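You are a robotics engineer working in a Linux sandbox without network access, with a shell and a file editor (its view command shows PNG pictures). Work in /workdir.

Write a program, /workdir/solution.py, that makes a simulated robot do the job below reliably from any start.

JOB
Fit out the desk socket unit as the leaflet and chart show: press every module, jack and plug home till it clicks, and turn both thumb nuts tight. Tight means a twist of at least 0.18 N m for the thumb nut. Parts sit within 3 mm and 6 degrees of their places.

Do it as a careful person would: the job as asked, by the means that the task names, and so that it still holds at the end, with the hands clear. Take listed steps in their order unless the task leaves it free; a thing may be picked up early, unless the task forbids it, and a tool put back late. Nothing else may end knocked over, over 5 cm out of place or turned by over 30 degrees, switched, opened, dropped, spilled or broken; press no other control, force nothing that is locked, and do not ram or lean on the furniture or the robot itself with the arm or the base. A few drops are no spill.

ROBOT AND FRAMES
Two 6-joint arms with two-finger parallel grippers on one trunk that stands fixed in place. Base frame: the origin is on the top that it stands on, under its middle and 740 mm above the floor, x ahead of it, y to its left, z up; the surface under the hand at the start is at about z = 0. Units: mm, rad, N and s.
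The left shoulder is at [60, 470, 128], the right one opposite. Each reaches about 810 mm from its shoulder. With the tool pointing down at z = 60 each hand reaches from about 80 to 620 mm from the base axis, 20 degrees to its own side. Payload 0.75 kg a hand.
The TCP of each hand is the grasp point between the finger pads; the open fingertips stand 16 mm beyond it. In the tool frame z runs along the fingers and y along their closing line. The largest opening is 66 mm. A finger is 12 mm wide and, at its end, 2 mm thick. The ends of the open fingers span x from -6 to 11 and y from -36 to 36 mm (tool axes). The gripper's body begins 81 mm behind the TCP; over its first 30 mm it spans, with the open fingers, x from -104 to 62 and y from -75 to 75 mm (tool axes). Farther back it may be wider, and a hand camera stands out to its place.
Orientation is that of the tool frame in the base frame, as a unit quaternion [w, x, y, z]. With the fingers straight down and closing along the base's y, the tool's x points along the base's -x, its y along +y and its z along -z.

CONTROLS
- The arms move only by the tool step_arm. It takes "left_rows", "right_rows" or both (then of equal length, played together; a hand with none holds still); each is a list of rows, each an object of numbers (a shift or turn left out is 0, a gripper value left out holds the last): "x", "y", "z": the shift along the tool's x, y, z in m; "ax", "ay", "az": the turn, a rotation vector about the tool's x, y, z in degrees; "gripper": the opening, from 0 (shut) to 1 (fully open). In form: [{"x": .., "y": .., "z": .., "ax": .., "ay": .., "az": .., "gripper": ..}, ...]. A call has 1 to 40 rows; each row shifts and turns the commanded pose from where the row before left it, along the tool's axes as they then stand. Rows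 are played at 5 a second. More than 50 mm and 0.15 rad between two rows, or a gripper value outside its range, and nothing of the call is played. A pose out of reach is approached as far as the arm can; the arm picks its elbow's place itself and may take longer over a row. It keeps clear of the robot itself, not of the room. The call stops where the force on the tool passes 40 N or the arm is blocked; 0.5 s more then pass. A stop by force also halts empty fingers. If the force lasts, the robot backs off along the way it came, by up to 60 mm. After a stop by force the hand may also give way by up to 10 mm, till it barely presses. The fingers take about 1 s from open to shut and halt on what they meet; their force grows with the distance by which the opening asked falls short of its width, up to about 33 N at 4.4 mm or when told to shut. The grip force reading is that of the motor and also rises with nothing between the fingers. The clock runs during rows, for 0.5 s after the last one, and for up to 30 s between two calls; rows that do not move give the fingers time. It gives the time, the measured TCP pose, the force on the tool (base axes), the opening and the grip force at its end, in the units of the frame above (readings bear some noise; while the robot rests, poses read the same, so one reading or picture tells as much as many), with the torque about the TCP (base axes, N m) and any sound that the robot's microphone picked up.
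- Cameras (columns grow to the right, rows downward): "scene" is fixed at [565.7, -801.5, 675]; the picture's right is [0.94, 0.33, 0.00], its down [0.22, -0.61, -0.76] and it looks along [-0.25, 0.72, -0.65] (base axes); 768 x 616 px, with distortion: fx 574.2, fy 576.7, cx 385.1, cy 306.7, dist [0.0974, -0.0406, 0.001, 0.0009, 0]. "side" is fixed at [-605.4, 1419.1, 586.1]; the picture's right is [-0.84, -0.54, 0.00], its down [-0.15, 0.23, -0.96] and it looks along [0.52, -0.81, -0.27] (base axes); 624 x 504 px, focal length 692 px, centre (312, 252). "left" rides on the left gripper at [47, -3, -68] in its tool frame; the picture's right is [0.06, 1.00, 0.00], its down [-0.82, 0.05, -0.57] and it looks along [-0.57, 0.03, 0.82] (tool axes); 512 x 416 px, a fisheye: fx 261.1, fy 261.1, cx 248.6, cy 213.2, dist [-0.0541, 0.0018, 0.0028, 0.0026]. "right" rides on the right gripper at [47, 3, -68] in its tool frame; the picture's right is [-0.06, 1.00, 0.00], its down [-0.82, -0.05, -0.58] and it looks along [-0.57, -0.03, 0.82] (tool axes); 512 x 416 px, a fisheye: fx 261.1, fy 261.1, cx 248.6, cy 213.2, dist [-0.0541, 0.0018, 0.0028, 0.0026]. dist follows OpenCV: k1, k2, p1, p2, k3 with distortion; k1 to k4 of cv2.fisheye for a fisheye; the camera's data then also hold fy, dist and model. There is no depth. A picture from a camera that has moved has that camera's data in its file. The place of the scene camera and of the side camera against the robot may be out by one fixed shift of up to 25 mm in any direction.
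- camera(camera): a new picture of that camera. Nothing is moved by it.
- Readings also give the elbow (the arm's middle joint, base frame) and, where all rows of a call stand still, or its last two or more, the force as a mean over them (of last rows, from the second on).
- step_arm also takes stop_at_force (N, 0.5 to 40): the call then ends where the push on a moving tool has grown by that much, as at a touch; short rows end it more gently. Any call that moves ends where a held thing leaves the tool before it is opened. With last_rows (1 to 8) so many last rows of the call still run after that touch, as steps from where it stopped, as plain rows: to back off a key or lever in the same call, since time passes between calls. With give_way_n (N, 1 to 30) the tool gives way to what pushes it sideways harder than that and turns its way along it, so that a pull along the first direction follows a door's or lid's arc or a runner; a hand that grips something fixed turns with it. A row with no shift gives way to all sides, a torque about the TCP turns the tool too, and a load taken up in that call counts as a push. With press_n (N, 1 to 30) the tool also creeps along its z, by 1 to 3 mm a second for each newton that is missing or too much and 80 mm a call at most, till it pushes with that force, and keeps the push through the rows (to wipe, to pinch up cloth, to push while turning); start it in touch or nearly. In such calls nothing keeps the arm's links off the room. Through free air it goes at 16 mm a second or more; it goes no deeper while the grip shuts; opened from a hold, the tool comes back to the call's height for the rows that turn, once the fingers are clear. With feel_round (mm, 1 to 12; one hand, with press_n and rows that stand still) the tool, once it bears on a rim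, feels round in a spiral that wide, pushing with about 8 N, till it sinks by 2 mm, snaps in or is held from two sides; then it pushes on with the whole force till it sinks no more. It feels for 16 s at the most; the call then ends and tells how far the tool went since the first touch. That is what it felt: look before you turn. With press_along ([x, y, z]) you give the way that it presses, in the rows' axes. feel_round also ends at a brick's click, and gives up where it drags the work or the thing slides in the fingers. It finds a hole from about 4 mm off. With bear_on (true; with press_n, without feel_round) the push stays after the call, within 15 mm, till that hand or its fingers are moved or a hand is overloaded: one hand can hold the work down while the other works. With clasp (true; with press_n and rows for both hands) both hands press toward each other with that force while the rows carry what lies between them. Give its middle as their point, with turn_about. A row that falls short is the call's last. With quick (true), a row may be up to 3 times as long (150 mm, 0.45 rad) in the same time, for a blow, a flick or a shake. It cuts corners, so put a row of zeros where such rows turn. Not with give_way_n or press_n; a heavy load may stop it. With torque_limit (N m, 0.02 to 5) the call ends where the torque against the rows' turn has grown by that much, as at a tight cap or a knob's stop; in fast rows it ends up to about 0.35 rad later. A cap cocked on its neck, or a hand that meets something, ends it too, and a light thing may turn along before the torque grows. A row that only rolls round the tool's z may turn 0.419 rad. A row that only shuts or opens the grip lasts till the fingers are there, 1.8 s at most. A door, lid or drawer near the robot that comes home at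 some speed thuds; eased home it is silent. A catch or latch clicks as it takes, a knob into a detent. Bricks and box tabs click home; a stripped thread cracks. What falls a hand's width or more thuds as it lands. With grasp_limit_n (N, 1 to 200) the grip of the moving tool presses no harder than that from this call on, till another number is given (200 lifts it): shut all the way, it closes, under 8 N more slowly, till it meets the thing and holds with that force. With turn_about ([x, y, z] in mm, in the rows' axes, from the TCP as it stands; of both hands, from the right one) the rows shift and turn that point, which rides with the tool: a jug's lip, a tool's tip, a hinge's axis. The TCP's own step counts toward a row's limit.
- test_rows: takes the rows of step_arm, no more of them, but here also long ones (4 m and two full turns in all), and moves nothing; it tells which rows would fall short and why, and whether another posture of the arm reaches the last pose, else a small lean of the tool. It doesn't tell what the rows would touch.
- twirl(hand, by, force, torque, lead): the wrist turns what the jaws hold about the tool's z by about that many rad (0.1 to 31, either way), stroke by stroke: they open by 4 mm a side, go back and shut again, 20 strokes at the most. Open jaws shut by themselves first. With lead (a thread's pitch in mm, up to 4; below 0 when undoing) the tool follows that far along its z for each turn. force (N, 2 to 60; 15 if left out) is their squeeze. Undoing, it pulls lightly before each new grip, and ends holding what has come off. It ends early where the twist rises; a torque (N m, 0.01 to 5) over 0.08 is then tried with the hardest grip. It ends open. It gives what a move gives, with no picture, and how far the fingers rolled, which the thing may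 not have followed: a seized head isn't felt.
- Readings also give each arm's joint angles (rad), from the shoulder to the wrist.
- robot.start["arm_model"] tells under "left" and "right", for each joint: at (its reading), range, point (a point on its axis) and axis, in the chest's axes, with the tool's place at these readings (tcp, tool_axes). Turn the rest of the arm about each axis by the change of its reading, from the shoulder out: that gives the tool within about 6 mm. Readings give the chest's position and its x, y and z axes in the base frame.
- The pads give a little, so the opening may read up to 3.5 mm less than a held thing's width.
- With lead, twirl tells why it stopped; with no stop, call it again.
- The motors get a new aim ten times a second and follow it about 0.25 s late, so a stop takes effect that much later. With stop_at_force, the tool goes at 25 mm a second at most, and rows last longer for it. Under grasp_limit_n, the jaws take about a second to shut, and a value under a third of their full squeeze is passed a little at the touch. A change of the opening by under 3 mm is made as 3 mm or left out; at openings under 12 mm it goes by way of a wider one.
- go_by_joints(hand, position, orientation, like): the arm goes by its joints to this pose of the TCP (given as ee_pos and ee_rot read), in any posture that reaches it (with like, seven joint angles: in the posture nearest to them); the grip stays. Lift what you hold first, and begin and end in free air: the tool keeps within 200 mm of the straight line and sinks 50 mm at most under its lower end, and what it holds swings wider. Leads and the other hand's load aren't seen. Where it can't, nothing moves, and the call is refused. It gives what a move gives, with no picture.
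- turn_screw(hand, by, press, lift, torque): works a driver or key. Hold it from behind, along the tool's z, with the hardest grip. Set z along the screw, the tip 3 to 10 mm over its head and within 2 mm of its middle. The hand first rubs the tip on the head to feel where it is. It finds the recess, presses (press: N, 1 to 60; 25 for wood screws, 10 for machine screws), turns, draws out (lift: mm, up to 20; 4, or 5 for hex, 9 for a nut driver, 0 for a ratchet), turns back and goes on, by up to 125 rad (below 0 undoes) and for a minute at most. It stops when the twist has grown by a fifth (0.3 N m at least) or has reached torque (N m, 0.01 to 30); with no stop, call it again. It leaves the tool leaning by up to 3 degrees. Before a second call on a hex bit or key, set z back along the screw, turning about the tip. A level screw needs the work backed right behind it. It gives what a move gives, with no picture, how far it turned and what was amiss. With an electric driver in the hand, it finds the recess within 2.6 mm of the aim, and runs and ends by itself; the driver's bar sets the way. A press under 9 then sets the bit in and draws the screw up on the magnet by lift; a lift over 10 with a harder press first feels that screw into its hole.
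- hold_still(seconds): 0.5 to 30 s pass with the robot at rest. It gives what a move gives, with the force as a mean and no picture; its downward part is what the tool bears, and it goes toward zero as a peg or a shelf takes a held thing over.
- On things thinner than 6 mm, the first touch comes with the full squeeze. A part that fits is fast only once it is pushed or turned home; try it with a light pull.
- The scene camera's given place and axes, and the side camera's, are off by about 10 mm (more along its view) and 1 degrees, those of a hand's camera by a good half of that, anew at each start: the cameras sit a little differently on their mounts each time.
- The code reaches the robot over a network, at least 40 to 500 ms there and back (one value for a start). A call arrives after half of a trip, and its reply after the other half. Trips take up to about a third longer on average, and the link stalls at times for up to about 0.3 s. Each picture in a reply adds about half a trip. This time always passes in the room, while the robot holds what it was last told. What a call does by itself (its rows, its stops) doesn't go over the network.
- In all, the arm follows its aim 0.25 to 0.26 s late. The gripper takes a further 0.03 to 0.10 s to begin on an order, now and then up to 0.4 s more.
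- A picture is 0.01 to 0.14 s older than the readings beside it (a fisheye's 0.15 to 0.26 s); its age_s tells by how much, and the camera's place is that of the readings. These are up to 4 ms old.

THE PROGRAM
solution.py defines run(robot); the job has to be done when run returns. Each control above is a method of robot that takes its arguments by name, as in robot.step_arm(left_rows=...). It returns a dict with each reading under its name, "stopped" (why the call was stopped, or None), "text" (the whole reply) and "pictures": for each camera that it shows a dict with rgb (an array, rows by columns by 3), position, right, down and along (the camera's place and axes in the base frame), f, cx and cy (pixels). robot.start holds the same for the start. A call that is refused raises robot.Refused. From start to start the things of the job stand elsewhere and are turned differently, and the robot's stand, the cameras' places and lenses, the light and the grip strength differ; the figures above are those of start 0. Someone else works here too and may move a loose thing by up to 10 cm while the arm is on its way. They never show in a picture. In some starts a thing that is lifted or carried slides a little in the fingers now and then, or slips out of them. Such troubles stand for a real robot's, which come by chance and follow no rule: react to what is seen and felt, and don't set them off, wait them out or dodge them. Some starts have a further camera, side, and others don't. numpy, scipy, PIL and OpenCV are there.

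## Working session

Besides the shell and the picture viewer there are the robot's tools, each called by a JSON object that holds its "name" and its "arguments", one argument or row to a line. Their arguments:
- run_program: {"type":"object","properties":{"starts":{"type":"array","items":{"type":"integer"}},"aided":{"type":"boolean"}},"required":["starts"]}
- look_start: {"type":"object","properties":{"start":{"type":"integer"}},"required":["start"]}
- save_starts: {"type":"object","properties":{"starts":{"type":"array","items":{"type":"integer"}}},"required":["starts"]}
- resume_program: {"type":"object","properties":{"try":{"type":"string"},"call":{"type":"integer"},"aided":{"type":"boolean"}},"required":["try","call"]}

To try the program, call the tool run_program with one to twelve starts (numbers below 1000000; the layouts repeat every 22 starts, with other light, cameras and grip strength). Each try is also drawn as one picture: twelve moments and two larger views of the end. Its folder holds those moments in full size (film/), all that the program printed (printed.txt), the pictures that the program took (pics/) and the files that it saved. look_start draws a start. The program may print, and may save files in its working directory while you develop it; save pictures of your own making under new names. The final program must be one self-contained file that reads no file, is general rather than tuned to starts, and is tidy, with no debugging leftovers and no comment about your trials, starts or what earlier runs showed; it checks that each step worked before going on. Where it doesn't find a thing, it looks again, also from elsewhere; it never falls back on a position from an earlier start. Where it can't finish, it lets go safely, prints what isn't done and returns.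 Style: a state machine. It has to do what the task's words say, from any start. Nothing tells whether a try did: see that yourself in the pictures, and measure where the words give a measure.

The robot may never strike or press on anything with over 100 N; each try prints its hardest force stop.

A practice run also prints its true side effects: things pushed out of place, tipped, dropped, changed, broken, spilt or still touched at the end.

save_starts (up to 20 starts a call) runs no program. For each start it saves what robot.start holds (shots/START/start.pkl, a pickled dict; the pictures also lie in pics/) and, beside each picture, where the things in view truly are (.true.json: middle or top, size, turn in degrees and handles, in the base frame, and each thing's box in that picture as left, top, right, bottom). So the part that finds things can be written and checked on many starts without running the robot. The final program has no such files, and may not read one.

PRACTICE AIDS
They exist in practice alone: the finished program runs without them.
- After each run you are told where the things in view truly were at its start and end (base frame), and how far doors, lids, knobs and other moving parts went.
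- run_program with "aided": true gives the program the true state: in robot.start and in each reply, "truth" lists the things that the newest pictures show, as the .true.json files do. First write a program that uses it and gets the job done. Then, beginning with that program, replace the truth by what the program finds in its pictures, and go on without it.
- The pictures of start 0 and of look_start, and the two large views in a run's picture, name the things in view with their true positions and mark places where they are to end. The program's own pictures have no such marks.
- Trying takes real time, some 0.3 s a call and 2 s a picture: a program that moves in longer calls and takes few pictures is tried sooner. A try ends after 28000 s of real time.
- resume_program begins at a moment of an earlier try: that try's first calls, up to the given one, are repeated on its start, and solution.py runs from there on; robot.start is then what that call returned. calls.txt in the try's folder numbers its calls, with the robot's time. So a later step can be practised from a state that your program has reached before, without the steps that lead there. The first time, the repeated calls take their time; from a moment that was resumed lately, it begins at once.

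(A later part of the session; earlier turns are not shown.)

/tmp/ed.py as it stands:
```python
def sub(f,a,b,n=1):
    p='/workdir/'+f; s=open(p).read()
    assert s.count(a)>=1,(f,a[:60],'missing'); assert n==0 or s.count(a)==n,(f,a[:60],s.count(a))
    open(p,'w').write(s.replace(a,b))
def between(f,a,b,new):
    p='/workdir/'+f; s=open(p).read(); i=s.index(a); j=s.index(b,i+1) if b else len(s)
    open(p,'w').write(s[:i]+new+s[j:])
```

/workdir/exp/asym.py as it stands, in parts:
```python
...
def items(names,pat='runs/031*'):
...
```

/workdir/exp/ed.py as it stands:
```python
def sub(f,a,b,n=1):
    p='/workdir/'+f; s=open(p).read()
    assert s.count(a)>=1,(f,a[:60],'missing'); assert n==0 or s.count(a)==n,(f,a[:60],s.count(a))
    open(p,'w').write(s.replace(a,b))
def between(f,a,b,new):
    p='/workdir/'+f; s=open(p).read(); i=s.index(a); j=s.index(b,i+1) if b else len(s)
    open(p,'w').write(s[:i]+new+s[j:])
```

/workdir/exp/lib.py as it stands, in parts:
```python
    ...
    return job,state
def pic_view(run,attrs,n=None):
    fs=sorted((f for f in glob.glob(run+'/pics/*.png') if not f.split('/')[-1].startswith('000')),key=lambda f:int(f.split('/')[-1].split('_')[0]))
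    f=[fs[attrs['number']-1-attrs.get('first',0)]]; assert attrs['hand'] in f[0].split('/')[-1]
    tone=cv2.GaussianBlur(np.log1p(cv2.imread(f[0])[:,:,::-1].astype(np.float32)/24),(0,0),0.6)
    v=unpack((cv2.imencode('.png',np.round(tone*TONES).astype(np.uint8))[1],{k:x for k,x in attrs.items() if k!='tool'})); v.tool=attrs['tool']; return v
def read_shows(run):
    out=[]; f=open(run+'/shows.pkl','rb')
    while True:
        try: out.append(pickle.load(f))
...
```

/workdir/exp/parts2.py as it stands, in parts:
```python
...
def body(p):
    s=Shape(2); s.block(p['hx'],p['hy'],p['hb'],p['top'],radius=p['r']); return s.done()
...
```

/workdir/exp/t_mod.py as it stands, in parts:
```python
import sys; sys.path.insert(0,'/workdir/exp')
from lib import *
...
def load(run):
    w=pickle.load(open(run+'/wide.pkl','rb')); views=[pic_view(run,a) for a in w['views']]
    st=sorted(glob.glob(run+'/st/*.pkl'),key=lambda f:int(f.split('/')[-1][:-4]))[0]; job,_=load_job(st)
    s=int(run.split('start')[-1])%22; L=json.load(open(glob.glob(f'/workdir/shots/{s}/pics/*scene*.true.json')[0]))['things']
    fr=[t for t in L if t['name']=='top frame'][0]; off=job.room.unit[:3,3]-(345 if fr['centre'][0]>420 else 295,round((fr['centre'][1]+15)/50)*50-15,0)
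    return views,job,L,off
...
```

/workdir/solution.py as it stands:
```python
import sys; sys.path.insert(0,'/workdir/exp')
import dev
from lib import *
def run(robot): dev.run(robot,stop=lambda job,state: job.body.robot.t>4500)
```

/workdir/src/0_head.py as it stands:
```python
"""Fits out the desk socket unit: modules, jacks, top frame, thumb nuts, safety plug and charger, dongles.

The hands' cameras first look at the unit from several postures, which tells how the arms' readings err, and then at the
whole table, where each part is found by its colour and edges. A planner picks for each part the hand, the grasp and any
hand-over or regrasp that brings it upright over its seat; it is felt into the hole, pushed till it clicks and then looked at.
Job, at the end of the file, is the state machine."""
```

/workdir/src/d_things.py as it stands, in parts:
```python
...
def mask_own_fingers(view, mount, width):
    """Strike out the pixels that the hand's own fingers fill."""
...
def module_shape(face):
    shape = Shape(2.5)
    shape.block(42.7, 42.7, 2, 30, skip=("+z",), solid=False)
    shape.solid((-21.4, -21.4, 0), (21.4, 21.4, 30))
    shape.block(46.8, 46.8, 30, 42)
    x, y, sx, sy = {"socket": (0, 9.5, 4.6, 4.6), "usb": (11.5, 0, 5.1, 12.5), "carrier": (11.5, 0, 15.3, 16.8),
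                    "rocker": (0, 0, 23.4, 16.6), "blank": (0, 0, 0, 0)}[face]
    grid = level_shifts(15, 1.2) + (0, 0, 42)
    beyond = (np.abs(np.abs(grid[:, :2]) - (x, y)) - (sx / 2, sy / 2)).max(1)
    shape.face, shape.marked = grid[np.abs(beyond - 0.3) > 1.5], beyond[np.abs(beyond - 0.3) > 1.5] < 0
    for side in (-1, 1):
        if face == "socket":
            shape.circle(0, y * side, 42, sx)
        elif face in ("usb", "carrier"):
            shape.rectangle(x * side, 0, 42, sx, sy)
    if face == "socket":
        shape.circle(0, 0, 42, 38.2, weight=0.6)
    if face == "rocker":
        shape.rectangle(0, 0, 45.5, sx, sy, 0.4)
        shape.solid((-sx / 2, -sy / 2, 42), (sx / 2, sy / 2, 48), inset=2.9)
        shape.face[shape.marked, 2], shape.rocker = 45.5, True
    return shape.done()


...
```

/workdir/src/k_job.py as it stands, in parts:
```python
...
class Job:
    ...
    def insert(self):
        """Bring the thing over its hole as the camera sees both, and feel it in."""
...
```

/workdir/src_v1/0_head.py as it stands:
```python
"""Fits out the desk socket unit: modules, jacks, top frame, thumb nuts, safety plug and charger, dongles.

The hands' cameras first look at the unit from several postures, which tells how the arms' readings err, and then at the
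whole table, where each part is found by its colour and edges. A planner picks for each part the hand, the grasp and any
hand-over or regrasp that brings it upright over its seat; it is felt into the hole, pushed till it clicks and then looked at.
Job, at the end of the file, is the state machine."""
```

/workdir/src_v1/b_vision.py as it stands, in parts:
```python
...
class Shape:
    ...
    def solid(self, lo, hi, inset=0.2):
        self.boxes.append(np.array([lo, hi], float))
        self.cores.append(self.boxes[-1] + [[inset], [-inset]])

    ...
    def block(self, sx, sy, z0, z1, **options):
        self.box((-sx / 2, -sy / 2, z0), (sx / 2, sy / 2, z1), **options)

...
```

View /workdir/v/a.png

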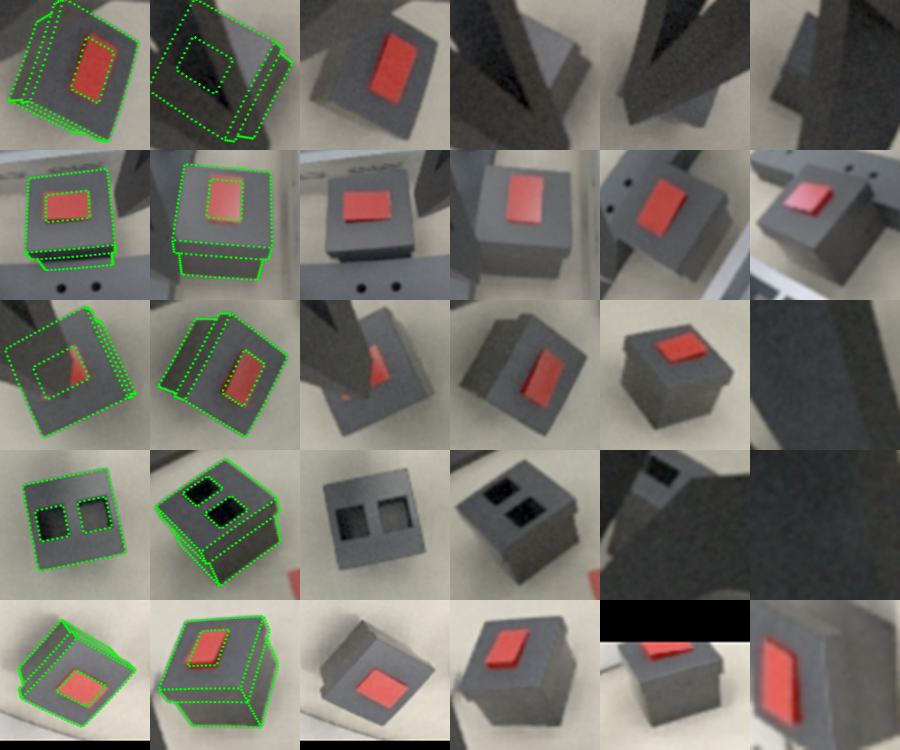

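```bash
cd /workdir; python - <<'E'
import sys; sys.path.insert(0,'/workdir/exp')
from ed import *
sub('exp/lib.py',"""; v.tool=attrs['tool']; return v""","""; v.tool=attrs['tool']
    if run not in EYES:
        st=sorted(glob.glob(run+'/st/*.pkl'),key=lambda f:int(f.split('/')[-1][:-4]))[0]; EYES[run]={h:a.geometry.eye for h,a in pickle.load(open(st,'rb'))[0].body.arms.items()}
    mask_own_fingers(v,EYES[run][v.hand],v.opening); return v""")
sub('exp/lib.py',"def pic_view(","EYES={}\ndef pic_view(")
sub('src/d_things.py',"""    shape.block(42.7, 42.7, 2, 30, skip=("+z",), solid=False)
    shape.solid((-21.4, -21.4, 0), (21.4, 21.4, 30))
""","""    shape.block(42.7, 42.7, 2, 30, skip=("+z",), solid=False)
    shape.solid((-21.4, -21.4, 0), (21.4, 21.4, 30), inset=0.2)
""")
E
python exp/t_mod.py; grep -n "COLOURS" -A32 src/d_things.py | sed -n 1,60p; sed -n '/    def done/,/^def solid_shape/p' src/b_vision.py
```

```text
7 switch merit 0.67 score 0.54 [(0.1, 0.3), (0.11, 0.15), (0.0, 0.0), (0.0, 0.0)] [np.float64(0.53), np.float64(0.71), np.float64(0.55), np.float64(0.8)]
8 switch merit 0.62 score 0.55 [(0.1, 0.26), (0.04, 0.24), (0.1, 0.46), (0.1, 0.02)] [np.float64(0.65), np.float64(0.72), np.float64(0.64), np.float64(0.56)]
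10 switch merit 0.67 score 0.57 [(0.1, 0.24), (0.18, 0.03), (0.0, 0.0), (0.0, 0.0)] [np.float64(0.77), np.float64(0.63), np.float64(0.69), np.float64(0.56)]
10 black carrier merit 0.65 score 0.67 [(0.18, 0.97), (0.0, 0.06), (0.0, 0.0)] [np.float64(0.9), np.float64(0.67), np.float64(0.83)]
9 switch merit 0.70 score 0.52 [(0.04, 0.24), (0.17, 0.03), (0.0, 0.0), (0.18, 0.01)] [np.float64(0.7), np.float64(0.65), np.float64(0.57), np.float64(0.66)]
    def done(self):
        rows = np.array(self.rows)
        self.points, self.tangents, self.n1, self.n2 = (rows[:, i:i + 3].copy() for i in (0, 3, 6, 9))
        self.weights, self.styles = rows[:, 12].copy(), rows[:, 13].astype(int)
        self.boxes, self.cores = np.array(self.boxes), np.array(self.cores)
        self.lo, self.hi = self.boxes[:, 0].min(0), self.boxes[:, 1].max(0)
        self.middle, self.radius = (self.lo + self.hi) / 2, norm(self.hi - self.lo) / 2
        self.corners = box_corners(self.boxes).reshape(-1, 3)
        sizes = self.boxes[:, 1] - self.boxes[:, 0]
        pick = np.searchsorted(np.cumsum(sizes.prod(1)), (np.arange(60) + 0.5) / 60 * sizes.prod(1).sum())
        scatter = np.outer(np.arange(60), (0.8192, 0.6710, 0.5497)) % 1 - 0.5
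        self.inner = self.boxes.mean(1)[pick] + scatter * np.maximum(sizes[pick] - 3, 0)
        del self.rows
        return self

    def facing(self, eye):
        """Which edge points are turned to an eye given in the shape's axes."""
        d = unit(eye - self.points)
        c1, c2 = (d * self.n1).sum(1), (d * self.n2).sum(1)
        return np.choose(self.styles, [np.maximum(c1, c2) > 0.08, (c1 > 0) != (c2 > 0), np.minimum(c1, c2) > 0.15])


def joined(parts, reach):
    """One shape from the edges near the origin of several, given as (shape, pose) and square to each other."""
    whole = Shape(2)
    for shape, T in parts:
        R = T[:3, :3].T
        rows = np.c_[apply(T, shape.points), shape.tangents @ R, shape.n1 @ R, shape.n2 @ R, shape.weights * shape.pitch / 2, shape.styles]
        whole.rows += list(rows[norm(rows[:, :3], axis=1) < reach])
        whole.boxes += list(np.sort(apply(T, shape.boxes), axis=1))
        whole.cores += list(np.sort(apply(T, shape.cores), axis=1))
    return whole.done()


def shaded(eye, points, boxes):
    """Which points have one of the boxes between them and the eye (all in the same axes)."""
    if not len(points):
        return np.zeros(0, bool)
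    d = (points - eye).astype(np.float32)
    d[np.abs(d) < 1e-6] = 1e-6
    near, far = np.zeros((len(points), len(boxes)), np.float32), np.ones((len(points), len(boxes)), np.float32)
    lo, hi = (boxes[:, 0] - eye).astype(np.float32), (boxes[:, 1] - eye).astype(np.float32)
    for k in range(3):
        t0, t1 = lo[:, k] / d[:, k:k + 1], hi[:, k] / d[:, k:k + 1]
        near, far = np.maximum(near, np.minimum(t0, t1)), np.minimum(far, np.maximum(t0, t1))
    return (near < far).any(1)


def in_sight(view, points, others):
    """Those of the other things, given as (shape, pose), that are near the lines from the camera to the points."""
    if not len(points) or not others:
        return []
    middle, eye = points.mean(0), view.T[:3, 3]
    line = middle - eye
    centres = np.array([T[:3, :3] @ shape.middle + T[:3, 3] for shape, T in others]) - eye
    off = norm(centres - np.clip(centres @ line / (line @ line), 0, 1)[:, None] * line, axis=1) - norm(points - middle, axis=1).max()
    return [other for other, distance in zip(others, off) if distance < other[0].radius]


def hidden(view, points, others):
    """Which points lie behind one of the other things."""
    out = np.zeros(len(points), bool)
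    for shape, T in in_sight(view, points, others):
        back = inv(T)
        eye, local = apply(back, view.T[:3, 3]), apply(back, points)
        maybe = np.flatnonzero(shaded(eye, local, np.array([[shape.lo - 1, shape.hi + 1]])))
        out[maybe] |= shaded(eye, local[maybe], shape.cores)
    return out


def seen_points(view, shape, T, others=(), most=600):
    """Indices of the edge points of a shape at T that the view shows."""
    eye = apply(inv(T), view.T[:3, 3])
    index = np.flatnonzero(shape.facing(eye))
    index = index[view.is_free(view.project(apply(T, shape.points[index])))]
    if len(index) > most:
        index = index[np.linspace(0, len(index) - 1, most).astype(int)]
    index = index[~shaded(eye, shape.points[index], shape.cores)]
    return index[~hidden(view, apply(T, shape.points[index]), others)]


# ---------------------------------------------------------------- fitting a shape to the edges of pictures

class Edges:
    """The steps of brightness that a view has across the edges of a shape at one pose."""

    def __init__(self, view, shape, T, index, reach):
        self.view = view
        local = shape.points[index]
        P = apply(T, local)
        uv = view.project(P)
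        along = view.project(P + shape.tangents[index] @ T[:3, :3].T * 0.2) - uv
        length = norm(along, axis=1)
        along /= length[:, None] + 1e-9
        self.local, self.uv, self.across = local, uv, along[:, ::-1] * (1, -1)
        self.weight = shape.weights[index] * np.minimum(length * 5 * shape.pitch / 2, 1.0)
        self.index = index
        half = int(math.ceil(reach / 0.75)) + 2
        steps = np.arange(-half, half + 1) * 0.75
        grid = uv[:, None] + self.across[:, None] * steps[:, None]
        profile = sum(sample(view.tone, grid + along[:, None] * s) for s in (-1.2, 0, 1.2)) / (3 * TONES)
        slope = norm(profile[:, 2:] - profile[:, :-2], axis=2) * (view.is_free(grid[:, 1:-1]))
        a, b, c = slope[:, :-2], slope[:, 1:-1], slope[:, 2:]
        peak = np.where((b > a) & (b >= c) & (a > 0) & (c > 0), b, 0)
        offset = steps[2:-2] + 0.75 * np.clip(0.5 * (a - c) / np.minimum(a - 2 * b + c, -1e-6), -0.5, 0.5)
        best = np.argsort(-peak, axis=1)[:, :4]
        self.offset = np.take_along_axis(offset, best, 1)
        strength = np.take_along_axis(peak, best, 1) ** 2
        self.strength = strength / (strength + FAINT ** 2)

    def misfit(self, T, spread):
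        """For each point: the way to the likeliest step (pixels), how sure that is, and the pixels' gradient."""
        P = apply(T, self.local)
        uv = self.view.project(P)
        gap = self.offset - ((uv - self.uv) * self.across).sum(1)[:, None]
        trust = self.strength / (1 + (gap / spread) ** 2) ** 2
        pick = trust.argmax(1)[:, None]
        gradient = ((self.view.project(P + np.eye(3)[:, None] * 0.1) - uv) * self.across).sum(2).T * 10
        return np.take_along_axis(gap, pick, 1)[:, 0], np.take_along_axis(trust, pick, 1)[:, 0], gradient, P


class Fit:
    """A fitted pose with its score (0 to 1), the weight of edge seen and the information in the pictures."""

    def __init__(self, T, score=0.0, seen=0.0, information=None):
        self.T, self.score, self.seen, self.information, self.merit = T, score, seen, information, 0.0


def fit_shape(views, shape, T, firmness, others=(), reaches=(6, 3, 2), anchor=None, most=600):
    """Move a shape from T until its edges lie on those of the views.

    firmness is the information (6 x 6, for a nudge of the pose) that ties it to anchor."""
    anchor = T if anchor is None else anchor
    fit = Fit(T)
    for reach in reaches:
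        sets = [Edges(v, shape, T, seen_points(v, shape, T, others, most), reach) for v in views]
        sets = [e for e in sets if len(e.local) > 5]
        if not sets:
            return Fit(T)
        for spread in (reach * 0.7, reach * 0.5, max(reach * 0.35, 0.8)):
            H, g, hit, total = np.zeros((6, 6)), np.zeros(6), 0.0, 0.0
            for edges in sets:
                gap, trust, gradient, P = edges.misfit(T, spread)
                J = np.c_[gradient, np.cross(P - T[:3, 3], gradient)]
                w = trust * edges.weight / max(spread, 1.0) ** 2
                H += J.T @ (J * w[:, None])
                g += J.T @ (gap * w)
                hit, total = hit + (trust * edges.weight).sum(), total + edges.weight.sum()
            T = nudged(T, np.linalg.solve(H + firmness, g + firmness @ difference(anchor, T)))
        fit = Fit(T, hit / max(total, 1e-6), total, H)
    return fit


def firm(shift, turn, R=np.eye(3), lever=(0, 0, 0)):
    """Information for standard deviations in mm and degrees along the axes R, at a point that lies at lever from the origin."""
    sd = np.r_[np.broadcast_to(shift, 3), np.radians(np.broadcast_to(turn, 3))]
    carry = np.eye(6)
    carry[:3, 3:] = np.cross(np.eye(3), lever).T
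    carry = np.kron(np.eye(2), R.T) @ carry
    return carry.T @ np.diag(1 / sd ** 2) @ carry


# ---------------------------------------------------------------- searching for a shape

def edge_maps(view):
    """For eight directions, how much of an edge runs that way near each pixel of the picture at half size."""
    if view.maps is None:
        gx, gy = (cv2.Sobel(view.tone, cv2.CV_32F, i, 1 - i, scale=0.19 / TONES) for i in (1, 0))
        xx, yy, xy = (gx * gx).sum(2), (gy * gy).sum(2), (gx * gy).sum(2)
        power = xx + yy
        level = power / (power + (1.3 * FAINT) ** 2) * view.free
        c, s = (xx - yy) / (power + 1e-9), 2 * xy / (power + 1e-9)
        maps = [cv2.GaussianBlur(level * (np.maximum(c * math.cos(a) + s * math.sin(a), 0) ** 2 - 0.15), (0, 0), 1.2)[::2, ::2]
                for a in circle_steps(45)]
        view.maps = np.clip(np.array(maps) * 127, -127, 127).astype(np.int8)
    return view.maps


def scan(views, shape, T, shifts, others=(), most=70):
    """How well a shape's outline lies on the edges of the views at each of many shifts from T."""
    scores, total = np.zeros(len(shifts)), 1e-6
    for view in views:
        maps, index = edge_maps(view), seen_points(view, shape, T, others, most)
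        P = apply(T, shape.points[index])
        along = view.project(P + shape.tangents[index] @ T[:3, :3].T * 0.2) - view.project(P)
        weight = shape.weights[index] * np.minimum(norm(along, axis=1) * 2.5 * shape.pitch, 1.0)
        way = np.round(np.arctan2(-along[:, 0], along[:, 1]) / (math.pi / 8)).astype(int) % 8
        local, moves = (a.astype(np.float32) for a in (apply(inv(view.T), P), shifts @ view.T[:3, :3]))
        for i in range(0, len(shifts), 400):
            uv = (view.pixels(local + moves[i:i + 400, None]) / 2 + 0.5).astype(int)
            scores[i:i + 400] += maps[way, np.clip(uv[..., 1], 0, maps.shape[1] - 1), np.clip(uv[..., 0], 0, maps.shape[2] - 1)] @ weight
        total += 127 * weight.sum()
    return scores / total


def level_shifts(reach, step, reach_y=None):
    """A square grid of shifts along x and y."""
    xs, ys = (np.arange(-(r // step), r // step + 1) * step for r in (reach, reach_y or reach))
    return np.stack(np.meshgrid(xs, ys, [0.0]), -1).reshape(-1, 3)


def best_starts(views, shape, poses, shifts, count, others=(), most=70, apart=4.0):
    """The few poses, unlike each other, that the scans of the given ones rate best."""
    rated = []
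    for T in poses:
        scores = scan(views, shape, T, shifts, others, most)
        rated += [(scores[i], shifted(T, shifts[i])) for i in np.argsort(-scores)[:1 + len(shifts) // 100]]
    starts = []
    for _, T in sorted(rated, key=lambda r: -r[0]):
        if len(starts) < count and all(np.abs(apply(T, shape.corners) - apply(S, shape.corners)).max() > apart for S in starts):
            starts.append(T)
    return starts


def best_fit(views, shape, starts, firmness, others=(), **options):
    return max((fit_shape(views, shape, T, firmness, others, **options) for T in starts), key=lambda fit: fit.score)


def turned(T, point, degrees):
    """T turned about the upright through a point, by each of some angles."""
    return pose(point, rot_z(rad(degrees))) @ pose(-np.asarray(point)) @ T


# ---------------------------------------------------------------- colours

# Red less green, blue less green and brightness, in logarithmic tones against the table's: each a mean and a spread.
COLOURS = {"table": ((0, 0, -0.1), (0.025, 0.028, 0.35)), "white": ((-0.035, 0.08, 0.12), (0.025, 0.03, 0.25)),
           "grey": ((-0.06, 0.125, -0.25), (0.025, 0.03, 0.25)), "red": ((0.66, 0.05, -0.6), (0.18, 0.06, 0.3)),
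           "black": ((-0.04, 0.1, -0.95), (0.03, 0.045, 0.35)), "yellow": ((0.14, -0.62, -0.15), (0.07, 0.24, 0.3)),
           "orange": ((0.46, -0.35, -0.3), (0.08, 0.16, 0.28)), "green": ((-0.5, -0.24, -0.48), (0.19, 0.12, 0.3)),
           "purple": ((0.21, 0.6, -0.32), (0.07, 0.16, 0.28))}
NEUTRAL = ("white", "grey", "black")


def tints(view, uv):
    tone = sample(view.tone, uv) / TONES
    return np.stack([tone[..., 0] - tone[..., 1], tone[..., 2] - tone[..., 1], tone.mean(-1)], -1)


def colour_shares(view, uv):
    """For pixels, how likely each colour is: a dict of arrays."""
    tint = tints(view, uv) - view.table
    odds = {name: np.exp(-0.5 * (((tint - mean) / spread) ** 2).sum(-1)) for name, (mean, spread) in COLOURS.items()}
    total = sum(odds.values()) + 0.003
    shares = {name: value / total for name, value in odds.items()}
    plain = sum(shares[name] for name in NEUTRAL)
    return {name: 0.45 * plain + 0.55 * share if name in NEUTRAL else share for name, share in shares.items()}
```

View /workdir/v/a.png

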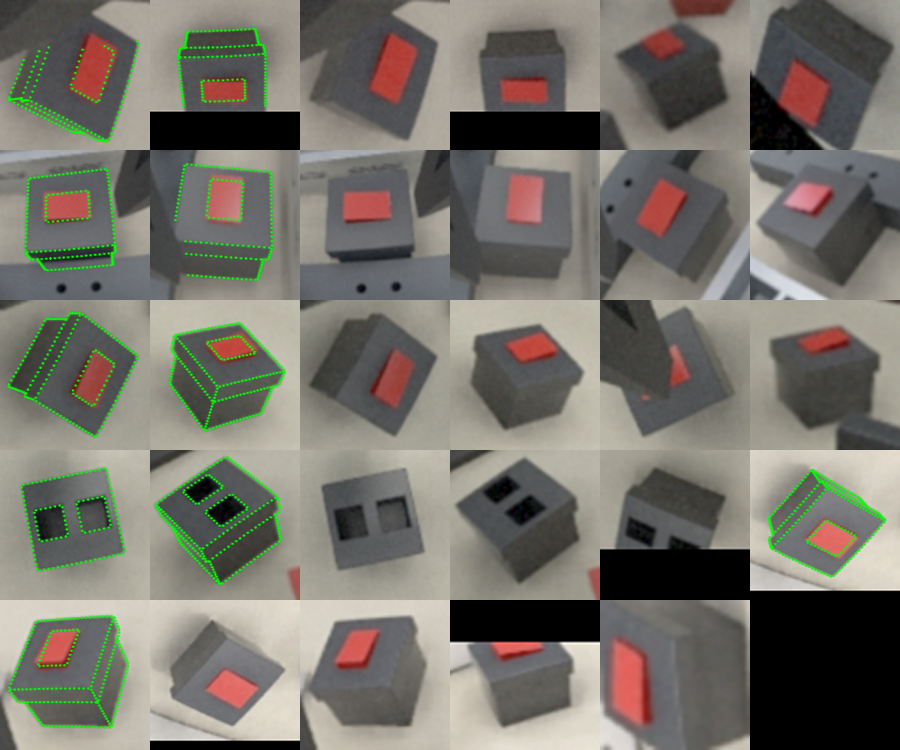

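```bash
cd /workdir; ls; wc -l src/*.py; cat build.py
```

```text
build.py
exp
lg
old
pics
runs
shots
solution.py
src
src_v1
start0
util.py
v
     6 src/0_head.py
   100 src/a_geom.py
   401 src/b_vision.py
   153 src/c_arm.py
   213 src/d_things.py
    91 src/e_parts.py
   193 src/e_rcontrol.py
   118 src/f_room.py
   123 src/g_move.py
   243 src/h_find.py
   203 src/h_survey.py
   202 src/i_plan.py
   540 src/k_job.py
  2586 total
"""python build.py final|dev [resume] : writes solution.py"""
import sys,glob,re
mode=sys.argv[1]
if mode=='dev':
    extra=sys.argv[2] if len(sys.argv)>2 else ''
    open('solution.py','w').write("import sys; sys.path.insert(0,'/workdir/exp')\nimport dev\nfrom lib import *\ndef run(robot): dev.run(robot%s)\n"%(','+extra if extra else ''))
else:
    text=open('src/0_head.py').read()+''.join(open(f).read() for f in sorted(glob.glob('src/[a-y]_*.py')))
    text=''.join(l for l in text.splitlines(True) if not re.match(r'\s*(log|show)\(',l))
    compile(text,'solution.py','exec')
    open('solution.py','w').write(text); print(len(text.splitlines()),'lines')
```

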